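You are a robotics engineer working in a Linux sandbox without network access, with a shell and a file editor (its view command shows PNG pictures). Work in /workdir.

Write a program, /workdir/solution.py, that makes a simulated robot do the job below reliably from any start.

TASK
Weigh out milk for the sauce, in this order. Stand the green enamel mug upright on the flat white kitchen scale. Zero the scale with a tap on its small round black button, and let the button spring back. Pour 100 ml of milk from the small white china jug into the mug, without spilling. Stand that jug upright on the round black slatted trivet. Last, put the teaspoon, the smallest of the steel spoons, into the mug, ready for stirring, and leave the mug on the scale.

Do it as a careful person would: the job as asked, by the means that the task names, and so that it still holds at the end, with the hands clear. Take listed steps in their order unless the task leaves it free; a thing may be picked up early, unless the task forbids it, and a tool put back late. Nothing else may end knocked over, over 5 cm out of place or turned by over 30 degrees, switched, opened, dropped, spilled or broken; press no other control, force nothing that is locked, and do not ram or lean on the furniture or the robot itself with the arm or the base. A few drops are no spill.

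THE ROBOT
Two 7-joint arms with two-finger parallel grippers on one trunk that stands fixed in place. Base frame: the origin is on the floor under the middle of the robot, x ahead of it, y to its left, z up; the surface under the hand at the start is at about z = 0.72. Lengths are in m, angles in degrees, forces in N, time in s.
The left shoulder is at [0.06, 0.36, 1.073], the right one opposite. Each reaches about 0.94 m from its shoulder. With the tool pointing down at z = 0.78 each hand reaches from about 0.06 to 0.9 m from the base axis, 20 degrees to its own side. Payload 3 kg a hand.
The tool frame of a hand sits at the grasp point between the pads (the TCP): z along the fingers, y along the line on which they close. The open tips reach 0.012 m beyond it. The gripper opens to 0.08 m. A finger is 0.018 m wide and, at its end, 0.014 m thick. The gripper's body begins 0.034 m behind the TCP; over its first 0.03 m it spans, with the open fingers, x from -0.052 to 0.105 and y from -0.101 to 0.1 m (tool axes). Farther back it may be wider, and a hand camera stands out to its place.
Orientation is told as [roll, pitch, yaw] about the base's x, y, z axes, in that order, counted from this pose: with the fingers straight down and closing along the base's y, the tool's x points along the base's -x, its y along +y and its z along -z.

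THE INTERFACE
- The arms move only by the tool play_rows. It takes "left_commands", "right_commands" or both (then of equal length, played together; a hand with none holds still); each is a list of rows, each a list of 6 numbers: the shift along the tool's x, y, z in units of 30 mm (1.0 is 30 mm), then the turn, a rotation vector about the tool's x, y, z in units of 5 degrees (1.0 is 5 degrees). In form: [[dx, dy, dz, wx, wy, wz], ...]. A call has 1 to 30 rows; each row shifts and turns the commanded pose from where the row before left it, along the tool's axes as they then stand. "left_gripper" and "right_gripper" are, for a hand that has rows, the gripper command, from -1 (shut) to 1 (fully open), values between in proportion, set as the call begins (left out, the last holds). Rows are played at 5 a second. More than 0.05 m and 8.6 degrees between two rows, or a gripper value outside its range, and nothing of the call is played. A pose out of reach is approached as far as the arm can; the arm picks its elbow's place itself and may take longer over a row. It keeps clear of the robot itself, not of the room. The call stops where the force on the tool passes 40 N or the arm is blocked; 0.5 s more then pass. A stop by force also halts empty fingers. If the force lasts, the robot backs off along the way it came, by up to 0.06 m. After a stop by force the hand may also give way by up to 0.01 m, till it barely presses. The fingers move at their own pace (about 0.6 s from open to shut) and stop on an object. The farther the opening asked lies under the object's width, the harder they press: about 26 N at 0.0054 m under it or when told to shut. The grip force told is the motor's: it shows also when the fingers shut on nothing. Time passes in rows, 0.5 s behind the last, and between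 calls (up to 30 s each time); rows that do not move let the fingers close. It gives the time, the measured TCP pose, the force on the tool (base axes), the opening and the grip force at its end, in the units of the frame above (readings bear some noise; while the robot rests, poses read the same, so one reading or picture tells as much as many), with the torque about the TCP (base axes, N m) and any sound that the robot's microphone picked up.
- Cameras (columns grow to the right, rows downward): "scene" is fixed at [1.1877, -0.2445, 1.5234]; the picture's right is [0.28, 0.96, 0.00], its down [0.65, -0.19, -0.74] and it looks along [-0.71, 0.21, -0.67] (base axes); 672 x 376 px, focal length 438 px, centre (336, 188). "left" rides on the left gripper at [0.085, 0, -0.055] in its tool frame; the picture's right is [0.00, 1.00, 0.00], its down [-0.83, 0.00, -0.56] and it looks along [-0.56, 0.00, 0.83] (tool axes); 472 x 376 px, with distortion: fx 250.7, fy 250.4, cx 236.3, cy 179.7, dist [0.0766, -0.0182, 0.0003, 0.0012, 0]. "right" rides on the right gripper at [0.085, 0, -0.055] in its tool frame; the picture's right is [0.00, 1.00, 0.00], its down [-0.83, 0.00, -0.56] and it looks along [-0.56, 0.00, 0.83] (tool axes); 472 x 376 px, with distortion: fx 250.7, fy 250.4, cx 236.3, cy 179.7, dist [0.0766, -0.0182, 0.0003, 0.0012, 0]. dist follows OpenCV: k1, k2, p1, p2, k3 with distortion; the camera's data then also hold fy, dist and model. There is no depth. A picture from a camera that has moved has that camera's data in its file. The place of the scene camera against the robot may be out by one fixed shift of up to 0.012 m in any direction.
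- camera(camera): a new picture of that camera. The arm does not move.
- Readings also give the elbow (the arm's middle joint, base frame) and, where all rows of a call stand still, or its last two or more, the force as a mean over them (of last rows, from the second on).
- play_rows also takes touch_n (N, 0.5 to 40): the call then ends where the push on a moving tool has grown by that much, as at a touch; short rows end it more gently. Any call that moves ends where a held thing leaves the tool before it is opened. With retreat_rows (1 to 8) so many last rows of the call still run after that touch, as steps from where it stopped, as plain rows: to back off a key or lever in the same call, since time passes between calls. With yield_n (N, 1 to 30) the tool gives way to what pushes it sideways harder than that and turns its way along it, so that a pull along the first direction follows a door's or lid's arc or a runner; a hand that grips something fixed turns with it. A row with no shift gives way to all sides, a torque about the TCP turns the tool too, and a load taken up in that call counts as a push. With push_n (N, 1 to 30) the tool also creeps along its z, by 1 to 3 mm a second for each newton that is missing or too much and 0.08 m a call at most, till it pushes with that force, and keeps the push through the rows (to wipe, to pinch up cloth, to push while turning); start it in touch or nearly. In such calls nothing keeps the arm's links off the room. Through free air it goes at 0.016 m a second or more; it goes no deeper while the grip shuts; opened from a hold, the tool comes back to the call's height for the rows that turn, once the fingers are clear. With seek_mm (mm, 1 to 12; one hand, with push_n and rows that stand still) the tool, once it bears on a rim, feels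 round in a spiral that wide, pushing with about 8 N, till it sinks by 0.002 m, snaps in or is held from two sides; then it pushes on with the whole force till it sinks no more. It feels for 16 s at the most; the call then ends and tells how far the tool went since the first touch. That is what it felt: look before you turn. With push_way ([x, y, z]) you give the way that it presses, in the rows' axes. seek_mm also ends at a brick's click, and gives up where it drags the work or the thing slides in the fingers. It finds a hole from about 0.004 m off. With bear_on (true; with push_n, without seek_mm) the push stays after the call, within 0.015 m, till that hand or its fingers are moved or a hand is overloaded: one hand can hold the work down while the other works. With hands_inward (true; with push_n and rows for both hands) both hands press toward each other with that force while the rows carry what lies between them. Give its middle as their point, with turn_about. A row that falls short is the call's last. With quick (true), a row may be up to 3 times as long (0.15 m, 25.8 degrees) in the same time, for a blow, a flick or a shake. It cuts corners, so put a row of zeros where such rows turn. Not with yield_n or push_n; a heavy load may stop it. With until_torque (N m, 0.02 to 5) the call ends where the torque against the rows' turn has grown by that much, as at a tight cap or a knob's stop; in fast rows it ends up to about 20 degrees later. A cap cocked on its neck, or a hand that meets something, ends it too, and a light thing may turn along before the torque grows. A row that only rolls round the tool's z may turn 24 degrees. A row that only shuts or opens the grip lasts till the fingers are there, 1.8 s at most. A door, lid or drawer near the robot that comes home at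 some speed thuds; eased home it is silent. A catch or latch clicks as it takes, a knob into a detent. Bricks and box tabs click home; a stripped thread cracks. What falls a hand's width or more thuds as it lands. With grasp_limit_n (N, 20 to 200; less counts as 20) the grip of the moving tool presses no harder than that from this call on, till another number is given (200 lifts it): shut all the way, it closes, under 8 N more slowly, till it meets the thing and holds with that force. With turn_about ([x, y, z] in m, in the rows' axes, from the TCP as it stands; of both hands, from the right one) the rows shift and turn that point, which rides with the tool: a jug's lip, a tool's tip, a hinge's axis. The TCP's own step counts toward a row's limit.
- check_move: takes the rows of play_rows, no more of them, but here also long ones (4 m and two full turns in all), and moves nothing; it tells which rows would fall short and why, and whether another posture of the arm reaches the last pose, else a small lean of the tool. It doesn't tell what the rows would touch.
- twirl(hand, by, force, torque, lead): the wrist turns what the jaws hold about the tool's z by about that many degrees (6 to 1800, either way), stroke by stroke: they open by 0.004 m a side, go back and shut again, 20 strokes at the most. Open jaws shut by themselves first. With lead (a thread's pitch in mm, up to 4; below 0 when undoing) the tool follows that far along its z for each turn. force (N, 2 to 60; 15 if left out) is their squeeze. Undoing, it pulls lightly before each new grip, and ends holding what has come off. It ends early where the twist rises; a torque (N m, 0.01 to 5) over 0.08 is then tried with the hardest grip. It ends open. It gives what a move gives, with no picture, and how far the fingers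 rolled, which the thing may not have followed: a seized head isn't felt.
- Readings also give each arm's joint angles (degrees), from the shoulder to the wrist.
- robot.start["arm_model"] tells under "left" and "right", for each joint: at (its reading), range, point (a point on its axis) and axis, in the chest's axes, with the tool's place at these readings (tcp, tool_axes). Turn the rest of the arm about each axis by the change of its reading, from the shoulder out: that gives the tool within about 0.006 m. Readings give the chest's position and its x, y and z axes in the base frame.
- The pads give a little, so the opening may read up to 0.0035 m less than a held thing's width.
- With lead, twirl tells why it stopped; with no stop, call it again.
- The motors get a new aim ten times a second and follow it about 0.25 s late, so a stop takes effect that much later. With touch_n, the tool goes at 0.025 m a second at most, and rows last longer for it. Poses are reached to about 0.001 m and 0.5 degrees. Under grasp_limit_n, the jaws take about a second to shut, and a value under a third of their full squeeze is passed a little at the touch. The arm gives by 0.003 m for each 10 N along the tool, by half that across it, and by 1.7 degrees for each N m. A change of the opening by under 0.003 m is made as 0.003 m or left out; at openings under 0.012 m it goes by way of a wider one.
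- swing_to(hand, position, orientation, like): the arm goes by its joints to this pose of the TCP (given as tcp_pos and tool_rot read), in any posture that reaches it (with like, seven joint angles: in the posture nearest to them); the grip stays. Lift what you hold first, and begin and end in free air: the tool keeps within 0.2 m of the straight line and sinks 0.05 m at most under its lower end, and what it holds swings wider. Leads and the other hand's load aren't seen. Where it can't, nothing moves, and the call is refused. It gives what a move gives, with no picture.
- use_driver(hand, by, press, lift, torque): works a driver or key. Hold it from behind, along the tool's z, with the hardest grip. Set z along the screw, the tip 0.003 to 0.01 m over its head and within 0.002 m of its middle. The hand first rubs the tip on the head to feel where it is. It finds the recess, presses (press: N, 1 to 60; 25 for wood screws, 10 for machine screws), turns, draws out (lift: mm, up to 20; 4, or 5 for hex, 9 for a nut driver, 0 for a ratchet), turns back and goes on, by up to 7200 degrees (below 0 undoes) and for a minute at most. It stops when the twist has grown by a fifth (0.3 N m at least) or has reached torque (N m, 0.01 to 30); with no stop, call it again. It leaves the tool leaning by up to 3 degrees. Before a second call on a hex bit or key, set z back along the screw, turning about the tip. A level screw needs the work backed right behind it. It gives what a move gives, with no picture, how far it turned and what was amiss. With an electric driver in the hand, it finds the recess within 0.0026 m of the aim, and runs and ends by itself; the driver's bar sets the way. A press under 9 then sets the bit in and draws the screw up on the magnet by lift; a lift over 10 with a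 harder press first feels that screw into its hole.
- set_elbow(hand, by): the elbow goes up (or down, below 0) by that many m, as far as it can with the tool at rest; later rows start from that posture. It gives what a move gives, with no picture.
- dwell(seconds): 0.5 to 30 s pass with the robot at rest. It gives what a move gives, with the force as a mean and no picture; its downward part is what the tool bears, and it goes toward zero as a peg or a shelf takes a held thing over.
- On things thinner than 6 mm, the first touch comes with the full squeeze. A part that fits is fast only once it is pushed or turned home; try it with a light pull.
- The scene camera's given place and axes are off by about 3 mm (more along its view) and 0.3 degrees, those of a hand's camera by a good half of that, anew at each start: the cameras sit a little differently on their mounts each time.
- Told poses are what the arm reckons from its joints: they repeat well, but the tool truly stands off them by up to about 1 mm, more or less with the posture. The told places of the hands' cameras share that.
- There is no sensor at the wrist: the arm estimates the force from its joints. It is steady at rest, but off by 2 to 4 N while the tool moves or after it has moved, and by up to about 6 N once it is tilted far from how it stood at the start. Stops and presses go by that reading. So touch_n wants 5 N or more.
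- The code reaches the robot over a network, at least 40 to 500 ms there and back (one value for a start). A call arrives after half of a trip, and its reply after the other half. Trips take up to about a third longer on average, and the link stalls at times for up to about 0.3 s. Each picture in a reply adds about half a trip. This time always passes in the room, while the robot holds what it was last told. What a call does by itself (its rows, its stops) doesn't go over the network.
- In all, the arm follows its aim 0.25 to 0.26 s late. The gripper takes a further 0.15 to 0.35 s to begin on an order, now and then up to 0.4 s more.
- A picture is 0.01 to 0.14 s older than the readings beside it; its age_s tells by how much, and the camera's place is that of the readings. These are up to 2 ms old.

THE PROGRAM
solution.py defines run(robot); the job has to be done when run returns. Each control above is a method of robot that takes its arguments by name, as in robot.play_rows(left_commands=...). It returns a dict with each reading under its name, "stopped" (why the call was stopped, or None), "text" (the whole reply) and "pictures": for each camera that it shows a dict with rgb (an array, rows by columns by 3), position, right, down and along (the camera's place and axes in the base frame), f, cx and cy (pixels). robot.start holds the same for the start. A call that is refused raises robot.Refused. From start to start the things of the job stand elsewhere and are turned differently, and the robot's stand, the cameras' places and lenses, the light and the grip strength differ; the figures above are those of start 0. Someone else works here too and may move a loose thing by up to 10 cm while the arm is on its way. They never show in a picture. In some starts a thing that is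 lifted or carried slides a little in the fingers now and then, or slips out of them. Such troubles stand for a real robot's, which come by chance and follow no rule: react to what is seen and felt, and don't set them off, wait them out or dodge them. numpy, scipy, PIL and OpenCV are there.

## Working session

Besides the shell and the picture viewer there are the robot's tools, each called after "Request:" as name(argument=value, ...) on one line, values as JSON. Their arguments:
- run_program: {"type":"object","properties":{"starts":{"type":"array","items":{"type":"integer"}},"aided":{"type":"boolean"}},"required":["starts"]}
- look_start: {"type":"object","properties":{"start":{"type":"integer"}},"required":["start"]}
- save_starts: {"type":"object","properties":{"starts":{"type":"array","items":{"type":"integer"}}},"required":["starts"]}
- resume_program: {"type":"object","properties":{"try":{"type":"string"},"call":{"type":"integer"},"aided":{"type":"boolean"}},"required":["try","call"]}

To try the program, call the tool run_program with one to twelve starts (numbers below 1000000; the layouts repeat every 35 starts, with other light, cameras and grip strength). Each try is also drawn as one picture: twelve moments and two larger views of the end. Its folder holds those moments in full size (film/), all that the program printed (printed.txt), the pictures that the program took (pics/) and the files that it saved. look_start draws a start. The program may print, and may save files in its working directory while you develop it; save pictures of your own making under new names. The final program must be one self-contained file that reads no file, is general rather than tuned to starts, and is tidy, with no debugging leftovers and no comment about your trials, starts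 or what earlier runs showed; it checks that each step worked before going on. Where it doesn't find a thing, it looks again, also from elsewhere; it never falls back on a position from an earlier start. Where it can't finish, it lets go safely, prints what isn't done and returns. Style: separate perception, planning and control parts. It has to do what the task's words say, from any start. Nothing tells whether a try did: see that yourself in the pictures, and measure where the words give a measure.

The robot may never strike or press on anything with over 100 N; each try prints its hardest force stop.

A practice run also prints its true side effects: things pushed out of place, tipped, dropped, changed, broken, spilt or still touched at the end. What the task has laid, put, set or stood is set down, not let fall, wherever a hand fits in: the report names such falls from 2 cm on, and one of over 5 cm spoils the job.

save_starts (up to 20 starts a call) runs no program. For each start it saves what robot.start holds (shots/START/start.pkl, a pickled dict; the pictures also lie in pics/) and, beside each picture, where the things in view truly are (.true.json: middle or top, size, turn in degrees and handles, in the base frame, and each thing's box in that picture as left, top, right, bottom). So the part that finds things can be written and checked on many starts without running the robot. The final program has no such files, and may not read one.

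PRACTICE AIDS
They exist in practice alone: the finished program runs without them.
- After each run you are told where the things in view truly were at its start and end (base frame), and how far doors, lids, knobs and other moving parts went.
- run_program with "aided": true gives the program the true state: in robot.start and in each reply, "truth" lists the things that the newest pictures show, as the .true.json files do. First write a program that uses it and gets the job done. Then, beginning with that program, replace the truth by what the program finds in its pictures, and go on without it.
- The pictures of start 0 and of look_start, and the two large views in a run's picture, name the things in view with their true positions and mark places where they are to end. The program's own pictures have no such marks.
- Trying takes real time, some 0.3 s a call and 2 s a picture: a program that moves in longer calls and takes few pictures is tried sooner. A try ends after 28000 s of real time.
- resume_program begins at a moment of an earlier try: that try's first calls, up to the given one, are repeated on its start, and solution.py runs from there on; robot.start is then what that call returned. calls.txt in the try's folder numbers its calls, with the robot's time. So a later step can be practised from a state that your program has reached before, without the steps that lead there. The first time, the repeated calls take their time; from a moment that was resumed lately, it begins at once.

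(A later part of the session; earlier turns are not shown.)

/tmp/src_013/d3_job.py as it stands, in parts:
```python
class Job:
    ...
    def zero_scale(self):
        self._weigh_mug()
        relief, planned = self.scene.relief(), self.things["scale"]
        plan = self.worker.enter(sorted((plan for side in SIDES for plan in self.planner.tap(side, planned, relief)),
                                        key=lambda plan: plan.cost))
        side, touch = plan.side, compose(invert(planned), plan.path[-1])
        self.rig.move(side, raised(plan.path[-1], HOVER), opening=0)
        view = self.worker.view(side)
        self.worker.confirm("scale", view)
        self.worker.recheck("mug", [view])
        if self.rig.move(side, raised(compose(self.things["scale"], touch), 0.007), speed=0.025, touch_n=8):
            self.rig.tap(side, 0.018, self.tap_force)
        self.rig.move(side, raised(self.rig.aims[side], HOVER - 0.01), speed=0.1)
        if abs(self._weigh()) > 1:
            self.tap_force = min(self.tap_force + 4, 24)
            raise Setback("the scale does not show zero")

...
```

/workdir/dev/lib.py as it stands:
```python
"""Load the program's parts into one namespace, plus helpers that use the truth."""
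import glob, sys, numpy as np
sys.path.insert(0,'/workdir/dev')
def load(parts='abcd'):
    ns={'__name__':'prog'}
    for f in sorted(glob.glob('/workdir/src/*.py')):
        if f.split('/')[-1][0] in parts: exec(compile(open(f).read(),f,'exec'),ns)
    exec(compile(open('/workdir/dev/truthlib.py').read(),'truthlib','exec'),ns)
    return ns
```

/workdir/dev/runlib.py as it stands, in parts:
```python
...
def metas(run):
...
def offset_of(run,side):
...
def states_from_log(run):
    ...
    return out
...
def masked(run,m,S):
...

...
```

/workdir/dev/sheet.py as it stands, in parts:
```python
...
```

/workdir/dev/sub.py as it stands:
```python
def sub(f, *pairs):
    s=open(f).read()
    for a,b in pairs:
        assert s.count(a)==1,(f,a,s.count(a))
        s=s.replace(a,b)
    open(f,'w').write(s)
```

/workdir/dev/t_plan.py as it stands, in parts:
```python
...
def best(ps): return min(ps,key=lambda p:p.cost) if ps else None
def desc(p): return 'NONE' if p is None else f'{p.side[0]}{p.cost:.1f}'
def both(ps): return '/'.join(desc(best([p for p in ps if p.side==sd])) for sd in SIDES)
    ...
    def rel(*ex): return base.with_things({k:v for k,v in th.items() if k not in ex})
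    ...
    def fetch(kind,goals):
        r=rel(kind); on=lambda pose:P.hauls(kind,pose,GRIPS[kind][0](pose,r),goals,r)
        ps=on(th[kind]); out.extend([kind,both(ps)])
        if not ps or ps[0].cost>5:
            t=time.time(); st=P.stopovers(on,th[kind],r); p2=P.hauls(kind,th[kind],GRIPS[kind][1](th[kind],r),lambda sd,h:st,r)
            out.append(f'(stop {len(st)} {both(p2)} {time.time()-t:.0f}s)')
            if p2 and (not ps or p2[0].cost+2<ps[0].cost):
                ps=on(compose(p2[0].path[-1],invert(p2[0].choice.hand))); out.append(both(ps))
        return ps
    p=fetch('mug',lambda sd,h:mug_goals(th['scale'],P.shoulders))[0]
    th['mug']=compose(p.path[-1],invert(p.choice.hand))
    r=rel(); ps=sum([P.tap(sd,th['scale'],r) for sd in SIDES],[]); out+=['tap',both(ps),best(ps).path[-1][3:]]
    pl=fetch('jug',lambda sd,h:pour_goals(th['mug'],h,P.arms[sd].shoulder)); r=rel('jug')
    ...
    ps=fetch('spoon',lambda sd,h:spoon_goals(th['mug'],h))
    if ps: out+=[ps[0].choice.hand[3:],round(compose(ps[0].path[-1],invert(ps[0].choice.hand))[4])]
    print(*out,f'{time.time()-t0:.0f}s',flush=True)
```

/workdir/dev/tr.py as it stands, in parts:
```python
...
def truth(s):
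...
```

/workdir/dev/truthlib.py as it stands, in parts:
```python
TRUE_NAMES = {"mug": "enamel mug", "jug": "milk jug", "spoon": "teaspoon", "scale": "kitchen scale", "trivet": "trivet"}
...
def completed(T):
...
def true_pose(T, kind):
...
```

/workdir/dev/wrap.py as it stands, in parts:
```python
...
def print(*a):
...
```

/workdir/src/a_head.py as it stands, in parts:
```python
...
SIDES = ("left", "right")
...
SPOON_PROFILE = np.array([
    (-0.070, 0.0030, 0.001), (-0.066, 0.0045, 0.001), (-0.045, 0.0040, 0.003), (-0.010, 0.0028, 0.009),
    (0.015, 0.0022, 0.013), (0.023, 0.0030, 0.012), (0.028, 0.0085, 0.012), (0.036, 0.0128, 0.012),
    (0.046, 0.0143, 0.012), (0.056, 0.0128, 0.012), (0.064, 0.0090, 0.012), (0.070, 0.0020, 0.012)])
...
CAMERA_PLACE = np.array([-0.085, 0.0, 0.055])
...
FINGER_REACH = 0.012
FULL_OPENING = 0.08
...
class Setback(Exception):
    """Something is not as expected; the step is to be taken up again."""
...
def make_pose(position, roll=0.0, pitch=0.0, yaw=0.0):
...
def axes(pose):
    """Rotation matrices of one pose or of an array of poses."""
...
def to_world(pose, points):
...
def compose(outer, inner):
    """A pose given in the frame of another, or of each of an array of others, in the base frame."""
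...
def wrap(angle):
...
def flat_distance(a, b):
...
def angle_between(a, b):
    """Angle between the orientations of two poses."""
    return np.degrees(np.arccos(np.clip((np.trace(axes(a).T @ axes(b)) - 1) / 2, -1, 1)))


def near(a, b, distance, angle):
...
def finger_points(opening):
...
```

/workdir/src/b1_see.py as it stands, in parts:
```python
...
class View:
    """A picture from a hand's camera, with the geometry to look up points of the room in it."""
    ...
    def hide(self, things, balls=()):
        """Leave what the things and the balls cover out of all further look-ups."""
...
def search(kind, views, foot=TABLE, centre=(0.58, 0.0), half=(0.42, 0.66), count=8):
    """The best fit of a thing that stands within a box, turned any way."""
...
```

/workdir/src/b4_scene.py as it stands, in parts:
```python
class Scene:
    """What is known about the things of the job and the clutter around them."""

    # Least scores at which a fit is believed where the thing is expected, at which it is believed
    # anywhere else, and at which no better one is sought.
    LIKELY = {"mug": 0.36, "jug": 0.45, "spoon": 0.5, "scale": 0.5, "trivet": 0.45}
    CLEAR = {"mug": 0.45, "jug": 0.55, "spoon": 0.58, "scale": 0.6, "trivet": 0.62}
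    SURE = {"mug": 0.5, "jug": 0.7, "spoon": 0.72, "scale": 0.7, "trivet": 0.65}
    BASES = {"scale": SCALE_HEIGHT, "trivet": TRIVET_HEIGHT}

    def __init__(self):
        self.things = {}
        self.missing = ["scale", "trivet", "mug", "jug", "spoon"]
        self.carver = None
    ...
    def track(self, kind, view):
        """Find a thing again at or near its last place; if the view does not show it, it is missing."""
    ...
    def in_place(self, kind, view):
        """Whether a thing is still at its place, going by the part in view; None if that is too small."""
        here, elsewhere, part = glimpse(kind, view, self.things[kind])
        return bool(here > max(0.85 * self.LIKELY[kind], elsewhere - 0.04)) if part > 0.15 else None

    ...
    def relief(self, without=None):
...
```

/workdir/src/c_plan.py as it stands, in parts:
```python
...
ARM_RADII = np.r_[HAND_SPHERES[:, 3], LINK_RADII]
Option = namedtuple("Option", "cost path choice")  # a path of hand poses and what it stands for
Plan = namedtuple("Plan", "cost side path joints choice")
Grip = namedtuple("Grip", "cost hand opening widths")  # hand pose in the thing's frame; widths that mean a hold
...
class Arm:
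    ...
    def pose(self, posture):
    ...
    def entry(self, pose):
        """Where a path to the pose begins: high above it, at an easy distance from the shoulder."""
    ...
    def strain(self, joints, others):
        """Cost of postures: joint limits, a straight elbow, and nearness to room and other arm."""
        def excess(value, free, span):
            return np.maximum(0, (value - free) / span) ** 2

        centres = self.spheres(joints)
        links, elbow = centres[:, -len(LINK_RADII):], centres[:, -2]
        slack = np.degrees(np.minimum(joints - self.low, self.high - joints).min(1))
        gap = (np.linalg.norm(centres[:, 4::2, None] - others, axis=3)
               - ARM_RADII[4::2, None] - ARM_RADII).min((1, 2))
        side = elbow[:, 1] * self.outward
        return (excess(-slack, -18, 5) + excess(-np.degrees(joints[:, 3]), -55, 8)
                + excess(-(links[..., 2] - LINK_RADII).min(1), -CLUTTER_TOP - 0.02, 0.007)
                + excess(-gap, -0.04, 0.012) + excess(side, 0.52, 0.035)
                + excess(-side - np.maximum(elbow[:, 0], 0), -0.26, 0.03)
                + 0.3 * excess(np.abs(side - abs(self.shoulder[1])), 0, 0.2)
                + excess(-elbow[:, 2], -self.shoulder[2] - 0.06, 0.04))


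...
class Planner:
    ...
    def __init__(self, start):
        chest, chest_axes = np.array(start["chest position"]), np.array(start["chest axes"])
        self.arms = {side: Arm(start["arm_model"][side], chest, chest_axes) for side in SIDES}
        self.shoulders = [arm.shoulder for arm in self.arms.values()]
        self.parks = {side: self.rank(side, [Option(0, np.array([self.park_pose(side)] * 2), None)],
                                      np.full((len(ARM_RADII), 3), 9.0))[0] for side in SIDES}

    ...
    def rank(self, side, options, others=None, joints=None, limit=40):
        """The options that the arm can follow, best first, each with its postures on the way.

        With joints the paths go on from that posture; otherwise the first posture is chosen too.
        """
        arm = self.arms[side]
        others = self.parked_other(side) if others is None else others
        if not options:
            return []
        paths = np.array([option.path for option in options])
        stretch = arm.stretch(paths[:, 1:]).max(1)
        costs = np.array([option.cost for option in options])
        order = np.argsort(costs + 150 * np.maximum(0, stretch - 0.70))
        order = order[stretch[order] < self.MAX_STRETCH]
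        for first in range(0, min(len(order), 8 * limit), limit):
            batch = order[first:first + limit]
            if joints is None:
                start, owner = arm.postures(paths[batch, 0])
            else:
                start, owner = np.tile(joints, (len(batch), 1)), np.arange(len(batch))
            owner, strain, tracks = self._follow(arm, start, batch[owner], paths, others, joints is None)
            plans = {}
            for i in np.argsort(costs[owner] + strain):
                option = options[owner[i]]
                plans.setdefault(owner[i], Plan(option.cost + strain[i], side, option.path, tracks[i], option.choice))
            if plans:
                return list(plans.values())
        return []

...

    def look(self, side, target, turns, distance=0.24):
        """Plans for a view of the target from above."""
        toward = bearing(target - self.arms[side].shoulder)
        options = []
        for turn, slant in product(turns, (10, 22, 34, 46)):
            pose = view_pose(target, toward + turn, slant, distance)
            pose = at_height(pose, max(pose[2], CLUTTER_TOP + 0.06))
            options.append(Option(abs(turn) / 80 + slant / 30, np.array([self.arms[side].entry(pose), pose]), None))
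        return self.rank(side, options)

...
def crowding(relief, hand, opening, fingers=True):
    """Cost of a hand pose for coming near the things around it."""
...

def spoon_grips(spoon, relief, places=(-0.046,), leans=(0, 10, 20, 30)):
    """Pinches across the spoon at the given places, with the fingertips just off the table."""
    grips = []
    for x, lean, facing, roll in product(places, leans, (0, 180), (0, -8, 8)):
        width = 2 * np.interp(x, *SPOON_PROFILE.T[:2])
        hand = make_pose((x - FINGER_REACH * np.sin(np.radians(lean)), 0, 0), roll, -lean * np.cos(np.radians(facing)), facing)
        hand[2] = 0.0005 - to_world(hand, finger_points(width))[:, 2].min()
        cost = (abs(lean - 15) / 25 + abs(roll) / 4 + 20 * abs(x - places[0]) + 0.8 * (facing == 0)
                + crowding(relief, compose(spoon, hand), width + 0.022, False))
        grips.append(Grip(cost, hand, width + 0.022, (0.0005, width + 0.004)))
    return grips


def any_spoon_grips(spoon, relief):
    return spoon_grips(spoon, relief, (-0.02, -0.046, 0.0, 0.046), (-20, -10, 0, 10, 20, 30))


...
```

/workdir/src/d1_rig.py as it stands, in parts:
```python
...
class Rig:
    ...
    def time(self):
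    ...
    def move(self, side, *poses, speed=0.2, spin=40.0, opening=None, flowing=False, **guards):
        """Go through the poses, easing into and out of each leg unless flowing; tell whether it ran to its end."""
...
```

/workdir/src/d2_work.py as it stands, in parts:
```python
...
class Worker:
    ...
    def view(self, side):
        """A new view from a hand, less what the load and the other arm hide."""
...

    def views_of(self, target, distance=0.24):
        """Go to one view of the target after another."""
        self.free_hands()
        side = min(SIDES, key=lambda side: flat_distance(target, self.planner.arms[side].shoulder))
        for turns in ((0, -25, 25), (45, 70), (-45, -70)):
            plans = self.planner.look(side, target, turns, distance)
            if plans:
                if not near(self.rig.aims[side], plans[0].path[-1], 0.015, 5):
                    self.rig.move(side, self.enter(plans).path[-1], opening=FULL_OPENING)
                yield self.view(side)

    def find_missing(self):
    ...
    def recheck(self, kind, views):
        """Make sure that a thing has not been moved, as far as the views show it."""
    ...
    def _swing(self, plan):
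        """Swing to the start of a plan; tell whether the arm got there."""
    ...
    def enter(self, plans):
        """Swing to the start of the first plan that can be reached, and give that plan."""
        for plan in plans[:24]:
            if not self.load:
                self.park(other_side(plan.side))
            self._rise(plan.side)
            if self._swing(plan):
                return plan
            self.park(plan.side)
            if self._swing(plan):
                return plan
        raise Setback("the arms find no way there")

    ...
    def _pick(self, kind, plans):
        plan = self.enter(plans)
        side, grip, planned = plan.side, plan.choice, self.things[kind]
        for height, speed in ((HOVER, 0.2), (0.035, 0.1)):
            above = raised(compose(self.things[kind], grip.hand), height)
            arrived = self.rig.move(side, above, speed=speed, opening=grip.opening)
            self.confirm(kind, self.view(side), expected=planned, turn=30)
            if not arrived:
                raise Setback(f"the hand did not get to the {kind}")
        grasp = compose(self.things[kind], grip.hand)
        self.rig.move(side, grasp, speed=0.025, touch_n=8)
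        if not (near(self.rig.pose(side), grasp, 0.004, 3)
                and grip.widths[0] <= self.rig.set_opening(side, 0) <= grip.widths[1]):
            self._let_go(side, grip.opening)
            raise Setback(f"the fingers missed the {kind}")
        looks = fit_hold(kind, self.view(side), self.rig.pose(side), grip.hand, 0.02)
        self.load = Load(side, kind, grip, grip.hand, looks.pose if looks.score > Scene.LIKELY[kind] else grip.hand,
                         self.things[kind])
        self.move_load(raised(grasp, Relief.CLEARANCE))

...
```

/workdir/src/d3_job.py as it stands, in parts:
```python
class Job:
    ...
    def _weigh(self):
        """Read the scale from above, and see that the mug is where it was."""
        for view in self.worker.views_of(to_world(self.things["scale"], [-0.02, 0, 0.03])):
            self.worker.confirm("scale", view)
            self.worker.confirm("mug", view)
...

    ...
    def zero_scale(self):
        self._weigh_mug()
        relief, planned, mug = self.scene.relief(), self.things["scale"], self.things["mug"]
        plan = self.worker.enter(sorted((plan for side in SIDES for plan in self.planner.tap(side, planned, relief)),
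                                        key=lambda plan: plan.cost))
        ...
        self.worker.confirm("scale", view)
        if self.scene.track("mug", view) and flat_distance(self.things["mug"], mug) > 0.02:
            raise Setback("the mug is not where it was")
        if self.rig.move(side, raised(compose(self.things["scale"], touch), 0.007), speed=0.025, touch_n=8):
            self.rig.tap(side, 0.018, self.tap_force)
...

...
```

```bash
cd /workdir/dev; python - <<'E'
from sub import sub
sub("../src/d3_job.py",
("""        relief, planned, mug = self.scene.relief(), self.things["scale"], self.things["mug"]
""","""        relief, planned = self.scene.relief(), self.things["scale"]
"""),
("""        if self.scene.track("mug", view) and flat_distance(self.things["mug"], mug) > 0.02:
            raise Setback("the mug is not where it was")
""","""        self.worker.recheck("mug", [view])
"""))
sub("../src/b4_scene.py",
("max(0.85 * self.LIKELY[kind], elsewhere - 0.04)","max(self.GLIMPSED[kind], elsewhere - 0.04)"),
("""    BASES =""","""    GLIMPSED = {"mug": 0.2, "scale": 0.42, "trivet": 0.38}  # the same for a part that shows where it should
    BASES ="""))
E
export OMP_NUM_THREADS=1; (python t_track.py trivet 40 1 014 > /tmp/a.txt 2>&1;python t_track.py jug 50 2 014 >> /tmp/a.txt 2>&1 ) & python t_track.py spoon 2 1 014;  python t_track.py spoon 50 2 014; wait; cat /tmp/a.txt
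```

```text
014_start68 176 LOST score 0.49 e 1 a 0 part 0.42 slant 32 z 0.720 true 0.49
spoon 63 bad 1.0 scores [0.63 0.65 0.81 0.87] t 0.3
014_start68 176 LOST score 0.48 e 23 a 179 part 0.42 slant 32 z 0.720 true 0.49
spoon 31 bad 1.0 scores [0.64 0.65 0.81 0.87] t 0.9
014_start60 240 LOST score 0.60 e 18 a 0 part 0.41 slant 61 z 0.720 true 0.61
014_start60 323 LOST score 0.10 e 180 a 0 part 0.00 slant 48 z 0.720 true 0.00
Traceback (most recent call last):
  File "/workdir/dev/t_track.py", line 29, in <module>
    r=np.array(res,float); print(kind,len(r),'bad',r[:,0].sum(),'scores',np.percentile(r[r[:,0]==0,2],(0,5,25,50)).round(2),'t',r[:,3].mean().round(1))
                                                                         ~~~~~~~~~~~~~^^^^^^^^^^^^^^^^^^^^^^^^^^^^
IndexError: index -1 is out of bounds for axis 0 with size 0
jug 37 bad 0.0 scores [0.81 0.83 0.86 0.88] t 1.6
```

```bash
cd /workdir/dev; cat ../runs/014_start60/pics/000_left.json | head -c 700; echo; cat t_surv.py | head -30; cat data.py
```

```text
{"position": [0.3351, 0.3586, 1.0933], "right": [-0.0028, 1.0, -0.0011], "down": [0.8281, 0.0029, 0.5606], "along": [0.5606, 0.0007, -0.8281], "f": 250.7, "cx": 236.3, "cy": 179.7, "fy": 250.4, "dist": [0.0766, -0.0182, 0.0003, 0.0012, 0], "model": "radial", "age_s": 0.017}
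"""True and best false scores of the spoon in the runs' first survey."""
from runlib import *
from data import *
ims=[]
for run in sys.argv[1:]:
    M=metas(run); S=states_from_log(run); ks=list(M); first=next(k for k in ks if len(M[k]['things'])==5)
    vs=[masked(run,M[k],S) if k>2 else rview(run,M[k]) for k in ks if k<first]
    t=true_pose(truth(int(run.split('start')[1])%35),'spoon')
    if t is None: t=next(true_pose(m['truth'],'spoon') for m in M.values() if 'teaspoon' in m['truth'])
    res=[]
    for place in beacons('spoon',vs,TABLE,(0.58,0),(0.42,0.66),8):
        s=search('spoon',vs,centre=place[:2],half=(0.012,0.012),count=1); res.append((round(float(s.score),2),int(1000*flat_distance(s.pose,t)),s.pose[[0,1,5]].round(2).tolist()))
    print(run,len(vs),sorted(res)[::-1][:3],flush=True)
import glob,pickle
from tr import truth,start
def starts_data(rng=range(40)):
    for s in rng:
        st=start(s)
        for c in ('left','right'): yield s,'start_'+c,st['pictures'][c],st
SURV=(0,2,3,5,6,14,17,20,22,27)
def survey_data(rng=SURV):
    for s in rng:
        for t in ('park','inner'):
            for c in ('left','right'):
                d=pickle.load(open(f'/workdir/runs/007_start{s}/{t}_{c}.pkl','rb')); yield s,f'{t}_{c}',d['pic'],d['state']
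```

```bash
cd /workdir/dev; cat > t_glob.py <<'E'
"""Whole-table search on the runs' first survey: true score, error, best false score."""
from runlib import *
from data import *
import json,time,copy
kinds=sys.argv[1].split(',')
for pat in sys.argv[2:]:
  for d in sorted(glob.glob(f'/workdir/runs/{pat}*')):
    run=d.split('/')[-1]; M=metas(run); S=states_from_log(run); T=completed(truth(int(run.split('start')[1])%35))
    def views():
        vs=[masked(run,M[k],S) for k in list(M)[2:6]]
        for side in SIDES:
            pic=json.load(open(f'{d}/pics/000_{side}.json')); pic['rgb']=cv2.imread(f'{d}/pics/000_{side}.png')[...,::-1]
            vs.append(View(pic,make_pose(np.array(pic['position'])-CAMERA_PLACE),0.08,offset_of(run,side)))
        return vs
    out=[]
    for kind in kinds:
        p=true_pose(T,kind)
        if p is None: p=next(true_pose(m['truth'],kind) for m in M.values() if TRUE_NAMES[kind] in m['truth'])
        vs=views(); t0=time.time(); r=search(kind,vs); dt=time.time()-t0
        for v in vs: v.hide({kind:p})
        f=search(kind,vs)
        e=flat_distance(r.pose,p)*1000; a=0 if kind=='trivet' else abs(wrap(r.pose[5]-p[5]))
        out.append(f'{kind} {r.score:.2f}/{f.score:.2f} {e:.0f}mm {a:.0f}d {dt:.0f}s'+' BAD'*bool(e>8 or a>12))
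    print(run,' | '.join(out),flush=True)
E
export OMP_NUM_THREADS=1; python t_glob.py trivet,spoon 014 > /tmp/a.txt 2>&1 & timeout 570 python t_glob.py mug,scale 014; wait; cat /tmp/a.txt
```

```text
014_start37 mug 0.62/0.15 1mm 0d 7s | scale 0.87/0.20 2mm 0d 4s
014_start38 mug 0.60/0.20 2mm 2d 8s | scale 0.84/0.26 3mm 1d 4s
014_start40 mug 0.65/0.17 0mm 2d 7s | scale 0.95/0.35 2mm 0d 5s
014_start41 mug 0.70/0.12 1mm 1d 7s | scale 0.91/0.33 2mm 0d 5s
014_start43 mug 0.59/0.16 1mm 2d 7s | scale 0.84/0.29 5mm 0d 4s
014_start50 mug 0.60/0.09 3mm 0d 7s | scale 0.91/0.35 4mm 1d 4s
014_start52 mug 0.66/0.22 3mm 0d 8s | scale 0.86/0.34 2mm 0d 5s
014_start55 mug 0.64/0.25 0mm 2d 8s | scale 0.90/0.27 4mm 0d 5s
014_start58 mug 0.66/0.17 2mm 0d 7s | scale 0.93/0.23 1mm 0d 6s
014_start60 mug 0.66/0.07 2mm 1d 8s | scale 0.91/0.26 2mm 0d 6s
014_start62 mug 0.71/0.30 1mm 1d 8s | scale 0.86/0.29 3mm 0d 4s
014_start68 mug 0.59/0.23 1mm 2d 8s | scale 0.88/0.23 3mm 0d 5s
014_start37 trivet 0.79/0.34 1mm 0d 1s | spoon 0.74/0.45 1mm 0d 4s
014_start38 trivet 0.86/0.44 2mm 0d 1s | spoon 0.70/0.37 2mm 0d 4s
014_start40 trivet 0.81/0.44 3mm 0d 1s | spoon 0.75/0.48 2mm 0d 3s
014_start41 trivet 0.86/0.39 2mm 0d 1s | spoon 0.50/0.49 1mm 0d 3s
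014_start43 trivet 0.79/0.40 2mm 0d 1s | spoon 0.72/0.51 2mm 1d 3s
014_start50 trivet 0.84/0.46 3mm 0d 0s | spoon 0.64/0.48 3mm 1d 3s
014_start52 trivet 0.81/0.44 2mm 0d 1s | spoon 0.69/0.50 2mm 1d 3s
014_start55 trivet 0.80/0.28 2mm 0d 0s | spoon 0.73/0.50 2mm 1d 3s
014_start58 trivet 0.80/0.39 2mm 0d 1s | spoon 0.77/0.47 1mm 1d 4s
014_start60 trivet 0.75/0.40 1mm 0d 1s | spoon 0.74/0.44 2mm 1d 3s
014_start62 trivet 0.86/0.34 3mm 0d 1s | spoon 0.79/0.40 2mm 1d 3s
014_start68 trivet 0.87/0.38 2mm 0d 1s | spoon 0.76/0.47 1mm 1d 3s
```

```bash
cd /workdir/dev; python - <<'E'
from sub import sub
sub("../src/b4_scene.py",('"scale": 0.5, "trivet": 0.45}','"scale": 0.5, "trivet": 0.5}'))
sub("../src/c_plan.py",
('''        side = elbow[:, 1] * self.outward
''','''        beside = centres - self.shoulder * [1, -1, 1]
        beside[..., 2] = np.maximum(beside[..., 2], 0)
        pillar_gap = (np.linalg.norm(beside, axis=2) - ARM_RADII).min(1)  # to the axis of the other arm's base
        side = elbow[:, 1] * self.outward
'''),
('''                + excess(-gap, -0.04, 0.012) + excess(side, 0.52, 0.035)
''','''                + excess(-gap, -0.04, 0.012) + excess(-pillar_gap, -0.19, 0.013) + excess(side, 0.52, 0.035)
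'''),
('''        self.shoulders = [arm.shoulder for arm in self.arms.values()]
''','''        self.shoulders = [arm.shoulder for arm in self.arms.values()]
        self.failures = []  # plans that came to nothing; others like them cost more
'''),
('''        costs = np.array([option.cost for option in options])
''','''        costs = np.array([option.cost for option in options], float)
        for aim in (failure.path[1] for failure in self.failures if failure.side == side):
            apart = np.linalg.norm(paths[:, 1, :3] - aim[:3], axis=1) / 0.03
            costs += 4 * np.exp(-apart ** 2 - (angle_between(aim, paths[:, 1]) / 30) ** 2)
'''),
('''                plans.setdefault(owner[i], Plan(option.cost + strain[i], side,''','''                plans.setdefault(owner[i], Plan(costs[owner[i]] + strain[i], side,'''),
('''    def look(self, side, target, turns, distance=0.24):
        """Plans for a view of the target from above."""''','''    def look(self, side, target, turns, distance, best_slant):
        """Plans for a view of the target from above."""'''),
("product(turns, (10, 22, 34, 46))","product(turns, (10, 25, 40, 52))"),
("CLUTTER_TOP + 0.06))","CLUTTER_TOP + 0.075))"),
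('''            options.append(Option(abs(turn) / 80 + slant / 30, np.array([self.arms[side].entry(pose), pose]), None))
''','''            cost = abs(turn) / 80 + abs(slant - best_slant) / 30
            options.append(Option(cost, np.array([self.arms[side].entry(pose), pose]), None))
'''),
('''def spoon_grips(spoon, relief, places=(-0.046,), leans=(0, 10, 20, 30)):
    """Pinches across the spoon at the given places, with the fingertips just off the table."""
    grips = []
    for x, lean, facing, roll in product(places, leans, (0, 180), (0, -8, 8)):
        width = 2 * np.interp(x, *SPOON_PROFILE.T[:2])
        hand = make_pose((x - FINGER_REACH * np.sin(np.radians(lean)), 0, 0), roll, -lean * np.cos(np.radians(facing)), facing)
        hand[2] = 0.0005 - to_world(hand, finger_points(width))[:, 2].min()
        cost = (abs(lean - 15) / 25 + abs(roll) / 4 + 20 * abs(x - places[0]) + 0.8 * (facing == 0)
                + crowding(relief, compose(spoon, hand), width + 0.022, False))
        grips.append(Grip(cost, hand, width + 0.022, (0.0005, width + 0.004)))
    return grips


def any_spoon_grips(spoon, relief):
    return spoon_grips(spoon, relief, (-0.02, -0.046, 0.0, 0.046), (-20, -10, 0, 10, 20, 30))
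''','''def spoon_grips(spoon, relief, places=(-0.044, -0.036), leans=(0, 10, 20, 30)):
    """Pinches across the spoon's handle at the given places, with both fingertips reaching below it."""
    grips, opening = [], 0.028
    for x, lean, facing, roll in product(places, leans, (0, 180), (0, -8, 8, -15, 15)):
        hand = make_pose((x - FINGER_REACH * np.sin(np.radians(lean)), 0, 0), roll, -lean * np.cos(np.radians(facing)), facing)
        hand[2] = 0.0005 - to_world(hand, finger_points(opening))[:, 2].min()
        if np.interp(x, *SPOON_PROFILE.T[::2]) > 0.0025 + 0.03 * abs(np.sin(np.radians(roll))):
            cost = (abs(lean - 15) / 25 + abs(roll) / 6 + 20 * abs(x - places[0]) + 0.8 * (facing == 0)
                    + crowding(relief, compose(spoon, hand), opening, False))
            grips.append(Grip(cost, hand, opening, (0.0005, 0.012)))
    return grips


def any_spoon_grips(spoon, relief):
    return spoon_grips(spoon, relief, (-0.01, -0.04, 0.012), (-30, -20, -10, 0, 10, 20, 30))
'''))
sub("../src/a_head.py",
('''    """Angle between the orientations of two poses."""
    return np.degrees(np.arccos(np.clip((np.trace(axes(a).T @ axes(b)) - 1) / 2, -1, 1)))''',
'''    """Angle between the orientations of two poses, or of one and each of an array."""
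    return np.degrees(np.arccos(np.clip(((axes(a) * axes(b)).sum((-2, -1)) - 1) / 2, -1, 1)))'''))
sub("../src/d2_work.py",
('''    def views_of(self, target, distance=0.24):
        """Go to one view of the target after another."""''','''    def views_of(self, target, distance=0.24, slant=10):
        """Go to one view of the target after another, for as long as more are asked for."""'''),
('''            plans = self.planner.look(side, target, turns, distance)
            if plans:
                if not near(self.rig.aims[side], plans[0].path[-1], 0.015, 5):
                    self.rig.move(side, self.enter(plans).path[-1], opening=FULL_OPENING)
                yield self.view(side)
''','''            plans = self.planner.look(side, target, turns, distance, slant)
            if plans:
                plan = plans[0]
                if not near(self.rig.aims[side], plan.path[-1], 0.015, 5):
                    plan = self.enter(plans)
                    self.rig.move(side, plan.path[-1], opening=FULL_OPENING)
                yield self.view(side)
                self.planner.failures.append(plan)
'''),
('''            if self._swing(plan):
                return plan
        raise Setback("the arms''','''            if self._swing(plan):
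                return plan
            self.planner.failures.append(plan)
        raise Setback("the arms'''),
('''        side, grip, planned = plan.side, plan.choice, self.things[kind]
''','''        side, grip, planned = plan.side, plan.choice, self.things[kind]
        self.planner.failures.append(plan)  # till the fingers hold the thing
'''),
('''            raise Setback(f"the fingers missed the {kind}")
''','''            raise Setback(f"the fingers missed the {kind}")
        self.planner.failures.pop()
'''))
sub("../src/d3_job.py",("to_world(self.things[\"scale\"], [-0.02, 0, 0.03]))","to_world(self.things[\"scale\"], [-0.02, 0, 0.03]), slant=40)"),
('''"""Read the scale from above, and see''','''"""Read the scale aslant, clear of the ceiling's glare, and see'''))
sub("t_plan.py",("ps[0].cost>5","ps[0].cost>6.5"),("ps=on(compose(p2[0].path[-1],invert","ps=on(compose(p2[0].path[-2],invert"),("th['mug']=compose(p.path[-1],","th['mug']=compose(p.path[-2],"),("round(compose(ps[0].path[-1],invert","round(compose(ps[0].path[-2],invert"),
("{both(p2)} {time","{both(p2)} {p2[0].choice.hand.round(2).tolist() if p2 else 0} {time"),
("r=rel(); ps=sum(","out+=['look',[desc(best(P.look('left',to_world(th['scale'],[-0.02,0,0.03]),t,0.24,40))) for t in ((0,-25,25),(45,70),(-45,-70))]]; r=rel(); ps=sum("))
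E
export OMP_NUM_THREADS=1; (python t_plan.py t $(seq 0 2 34) > /tmp/a.txt 2>&1 &); (python t_plan.py t $(seq 1 2 33) > /tmp/b.txt 2>&1 &) ; sleep 420; cat /tmp/a.txt /tmp/b.txt | sort -n
```

```text
0 [0.775 0.095] mug l1.8/r4.0 look ['l0.0', 'l0.6', 'l0.6'] tap l0.8/r0.8 [-11.   0.  50.] jug l3.6/NONE wr5.6 tNONE spoon l2.9/NONE [  0.  20. 180.] 62 5s
1 [0.625 0.095] mug l2.1/r1.8 look ['l0.0', 'l0.6', 'l0.6'] tap l0.8/r0.6 [-11.   0.  50.] jug l2.3/r2.3 wr5.6 tNONE wl5.4 tr5.7 spoon l6.5/r5.8 [  0.  -0. 180.] 68 8s
2 [0.725 0.145] mug l1.5/NONE look ['l0.0', 'l0.6', 'l0.6'] tap l0.8/r0.8 [-11.   0.   0.] jug l8.9/NONE (stop 12 l9.6/r3.3 [0.0, 0.0, 0.09, 0.0, 0.0, 0.0] 9s) l2.5/NONE wr5.6 tl4.7 spoon l2.8/r3.8 [  0.  20. 180.] 62 15s
3 [0.825 0.045] mug l2.4/NONE look ['l0.0', 'l0.6', 'l0.6'] tap l2.0/r1.4 [-18.   0.  70.] jug l3.8/NONE wr5.5 tNONE spoon l4.2/NONE [  0.  10. 180.] 62 5s
4 [0.625 0.145] mug l2.2/r1.9 look ['l0.0', 'l0.6', 'l0.6'] tap l0.8/r0.6 [-11.   0.  50.] jug l2.4/r2.6 wr5.6 tNONE wl5.5 tr3.8 spoon l5.9/NONE [  0.  30. 180.] 56 7s
5 [0.625 0.145] mug l1.6/r1.6 look ['l0.0', 'l0.6', 'l0.6'] tap l0.8/r0.6 [-11.   0.  50.] jug l2.6/r2.6 wr5.6 tNONE wl5.5 tr6.5 spoon l26.3/NONE (stop 12 l10.1/r18.7 [0.02, 0.0, 0.02, 15.0, 30.0, 0.0] 18s) l3.2/r2.9 [  0.  20. 180.] 62 27s
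6 [0.625 0.195] mug l4.3/r2.9 look ['l0.0', 'l0.6', 'l0.6'] tap l0.8/r0.8 [-11.   0.  60.] jug l4.4/r3.5 wr6.0 tl2.0 wl5.6 tr4.0 spoon NONE/NONE (stop 12 l6.9/NONE [-0.0, 0.0, 0.02, 0.0, 30.0, 0.0] 19s) l3.0/r4.5 [  0.  20. 180.] 62 27s
7 [0.625 0.145] mug l1.8/r1.7 look ['l0.0', 'l0.6', 'l0.6'] tap l0.8/r0.6 [-11.   0.  50.] jug l2.7/r3.2 wr5.6 tNONE wl5.5 tr10.3 spoon l9.5/r5.8 [  0.  30. 180.] 62 8s
8 [0.825 0.045] mug l1.6/NONE look ['l0.0', 'l0.6', 'l0.6'] tap l2.0/r1.4 [-18.   0.  70.] jug l4.5/NONE wr5.6 tNONE spoon l3.0/NONE [  0.  20. 180.] 62 5s
9 [0.725 0.045] mug l2.0/r2.0 look ['l0.0', 'l0.6', 'l0.6'] tap l0.8/r0.6 [-11.   0.  20.] jug l3.6/r3.4 wr5.6 tNONE wl5.2 tr4.7 spoon l2.7/r3.2 [  0.  20. 180.] 62 9s
10 [0.625 0.145] mug l2.3/r2.3 look ['l0.0', 'l0.6', 'l0.6'] tap l0.8/r0.6 [-11.   0.  50.] jug l3.3/r4.4 wr5.6 tl3.6 wl5.5 tr4.0 spoon l3.8/NONE [  0.  30. 180.] 56 8s
11 [0.625 0.095] mug l2.2/r2.2 look ['l0.0', 'l0.6', 'l0.6'] tap l0.8/r0.6 [-11.   0.  50.] jug NONE/NONE (stop 12 NONE/NONE 0 9s) spoon l9.5/r7.0 (stop 12 l5.2/r4.2 [-0.01, 0.0, 0.01, 0.0, 10.0, 180.0] 19s) l4.2/r2.9 [  0.  20. 180.] 62 35s
12 [0.675 0.095] mug l1.9/r1.9 look ['l0.0', 'l0.6', 'l0.6'] tap l0.8/r0.7 [-11.   0.  50.] jug l2.5/r2.5 wr5.6 tNONE wl5.3 tr4.2 spoon l10.1/NONE (stop 12 l5.4/NONE [-0.01, 0.0, 0.01, 0.0, -10.0, 180.0] 20s) l3.1/r3.4 [  0.  20. 180.] 56 29s
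13 [0.625 0.145] mug l2.3/r4.0 look ['l0.0', 'l0.6', 'l0.6'] tap l0.8/r0.6 [-11.   0.  50.] jug l4.5/r4.3 wr5.6 tl2.3 wl5.5 tr4.8 spoon l3.4/r4.0 [  0.  20. 180.] 62 9s
14 [0.625 0.195] mug l1.6/r1.6 look ['l0.0', 'l0.6', 'l0.6'] tap l0.8/r0.7 [-11.   0.  50.] jug l4.0/r3.1 wr6.0 tNONE wl5.6 tr4.4 spoon l9.6/NONE (stop 12 l4.6/r11.7 [-0.01, 0.0, 0.01, 0.0, 20.0, 180.0] 20s) l3.0/r3.0 [  0.  30. 180.] 56 30s
15 [0.675 0.195] mug l3.6/r5.7 look ['l0.0', 'l0.6', 'l0.6'] tap l0.7/r0.8 [-11.   0.   0.] jug l2.6/NONE wr5.6 tNONE spoon NONE/NONE (stop 12 l7.0/NONE [-0.0, 0.0, 0.02, 0.0, 30.0, 0.0] 20s) l2.7/r3.7 [  0.  20. 180.] 56 26s
16 [0.675 0.095] mug l2.1/r2.4 look ['l0.0', 'l0.6', 'l0.6'] tap l0.8/r0.7 [-11.   0.  50.] jug l2.8/r3.1 wr5.6 tNONE wl5.3 tr4.1 spoon l8.2/NONE (stop 12 l6.8/r5.0 [-0.01, 0.0, 0.01, 0.0, -10.0, 180.0] 20s) l3.6/r3.1 [  0.  20. 180.] 62 28s
17 [0.625 0.095] mug l2.5/r2.5 look ['l0.0', 'l0.6', 'l0.6'] tap l0.8/r0.6 [-11.   0.  50.] jug l2.8/r5.7 wr5.6 tNONE wl5.4 tr3.8 spoon l12.2/NONE (stop 12 l6.4/NONE [-0.01, 0.0, 0.01, 0.0, -20.0, 180.0] 19s) l2.8/r3.2 [  0.  20. 180.] 62 29s
18 [0.675 0.145] mug l2.3/r2.4 look ['l0.0', 'l0.6', 'l0.6'] tap l0.8/r0.7 [-11.   0.  50.] jug l3.1/r4.3 wr5.6 tNONE wl5.4 tr7.2 spoon l10.0/NONE (stop 12 l5.8/NONE [-0.01, 0.0, 0.01, 0.0, 20.0, 0.0] 19s) l2.8/r3.4 [  0.  20. 180.] 56 28s
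19 [0.725 0.145] mug l2.0/NONE look ['l0.0', 'l0.6', 'l0.6'] tap l0.8/r0.8 [-11.   0.   0.] jug l2.3/NONE wr5.6 tNONE spoon l2.8/NONE [  0.  20. 180.] 56 6s
20 [0.775 0.095] mug l1.5/NONE look ['l0.0', 'l0.6', 'l0.6'] tap l0.8/r0.8 [-11.   0.  50.] jug NONE/NONE (stop 12 NONE/r3.6 [0.0, 0.0, 0.09, 0.0, 0.0, 0.0] 8s) l2.1/NONE wr5.6 tNONE spoon l2.8/NONE [  0.  20. 180.] 62 14s
21 [0.625 0.195] mug l2.6/r2.8 look ['l0.0', 'l0.6', 'l0.6'] tap l0.8/r0.7 [-11.   0.  50.] jug l3.5/r3.0 wr6.0 tl2.0 wl5.6 tNONE spoon l7.4/NONE (stop 12 l7.4/NONE [0.02, 0.0, 0.01, 0.0, -20.0, 180.0] 18s) [  0.  10. 180.] 68 24s
22 [0.625 0.095] mug l2.8/r2.2 look ['l0.0', 'l0.6', 'l0.6'] tap l0.8/r0.6 [-11.   0.  50.] jug l3.2/r4.1 wr5.6 tNONE wl5.4 tr9.9 spoon l8.8/r29.4 (stop 12 l4.5/r8.7 [-0.01, 0.0, 0.01, 0.0, 20.0, 180.0] 18s) l3.0/r3.6 [  0.  20. 180.] 62 27s
23 [0.625 0.195] mug l1.6/r1.8 look ['l0.0', 'l0.6', 'l0.6'] tap l0.8/r0.7 [-11.   0.  50.] jug l3.3/r3.5 wr5.6 tNONE wl5.6 tr5.8 spoon l12.1/NONE (stop 12 l6.5/NONE [-0.0, 0.0, 0.02, 0.0, 30.0, 0.0] 18s) l2.9/r3.3 [  0.  20. 180.] 62 27s
24 [0.625 0.195] mug l2.9/r2.4 look ['l0.0', 'l0.6', 'l0.6'] tap l0.8/r0.7 [-11.   0.  50.] jug l2.9/r2.8 wr5.6 tl2.8 wl5.6 tr3.6 spoon l3.8/r5.6 [  0.  20. 180.] 62 9s
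25 [0.625 0.195] mug l2.3/r2.5 look ['l0.0', 'l0.6', 'l0.6'] tap l0.8/r0.7 [-11.   0.  50.] jug l3.4/r8.8 wr5.6 tNONE wl5.6 tNONE spoon NONE/NONE (stop 12 l6.9/NONE [0.02, 0.0, 0.02, 0.0, 30.0, 0.0] 19s) l2.9/r3.3 [  0.  20. 180.] 62 28s
26 [0.625 0.145] mug l1.9/r2.0 look ['l0.0', 'l0.6', 'l0.6'] tap l0.8/r0.6 [-11.   0.  50.] jug l2.9/r11.7 wr5.6 tNONE wl5.5 tr6.3 spoon l3.3/r3.6 [  0.  20. 180.] 56 9s
27 [0.825 0.145] mug l1.8/NONE look ['l0.0', 'l0.6', 'l0.6'] tap l1.9/r2.3 [  11.   14. -100.] jug l2.2/NONE wr5.6 tNONE spoon l2.6/NONE [  0.  20. 180.] 62 5s
28 [0.625 0.145] mug l2.9/r2.9 look ['l0.0', 'l0.6', 'l0.6'] tap l0.8/r0.6 [-11.   0.  50.] jug l6.6/r3.1 wr5.6 tNONE wl5.5 tr9.2 spoon l9.6/NONE (stop 12 l6.3/NONE [-0.01, 0.0, 0.01, 0.0, 20.0, 0.0] 18s) l2.8/r3.2 [  0.  20. 180.] 62 27s
29 [0.625 0.195] mug l2.7/r4.8 look ['l0.0', 'l0.6', 'l0.6'] tap l0.8/r0.7 [-11.   0.  50.] jug l3.1/r4.2 wr5.6 tl2.5 wl5.6 tr5.3 spoon NONE/NONE (stop 12 l7.7/NONE [0.02, 0.0, 0.02, 0.0, 30.0, 0.0] 18s) l2.9/r3.3 [  0.  20. 180.] 62 26s
30 [0.675 0.145] mug l2.7/r2.9 look ['l0.0', 'l0.6', 'l0.6'] tap l0.8/r0.7 [-11.   0.  50.] jug l2.5/r2.4 wr5.6 tl2.1 wl5.4 tr6.7 spoon l3.7/NONE [  0.  20. 180.] 56 7s
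31 [0.675 0.145] mug l1.9/r2.0 look ['l0.0', 'l0.6', 'l0.6'] tap l0.8/r0.7 [-11.   0.  50.] jug l2.1/r2.1 wr5.6 tNONE wl5.4 tr2.5 spoon NONE/NONE (stop 12 l6.5/NONE [-0.0, 0.0, 0.02, 0.0, 30.0, 0.0] 19s) l2.8/r3.4 [  0.  20. 180.] 56 28s
32 [0.625 0.145] mug l2.5/r2.2 look ['l0.0', 'l0.6', 'l0.6'] tap l0.8/r0.6 [-11.   0.  50.] jug l3.4/r10.2 wr5.6 tNONE wl5.5 tr7.0 spoon l3.1/r3.6 [  0.  20. 180.] 56 8s
33 [0.725 0.145] mug l2.8/NONE look ['l0.0', 'l0.6', 'l0.6'] tap l0.8/r0.8 [-11.   0.   0.] jug l2.7/NONE wr5.6 tNONE spoon l7.7/NONE (stop 12 l7.8/r12.0 [-0.01, 0.0, 0.02, 8.0, 10.0, 180.0] 20s) [  0. -20.   0.] 62 25s
34 [0.675 0.195] mug l2.2/NONE look ['l0.0', 'l0.6', 'l0.6'] tap l0.7/r0.8 [-11.   0.   0.] jug l2.9/NONE wr5.6 tNONE spoon l5.1/NONE [  0.  30. 180.] 56 5s
```

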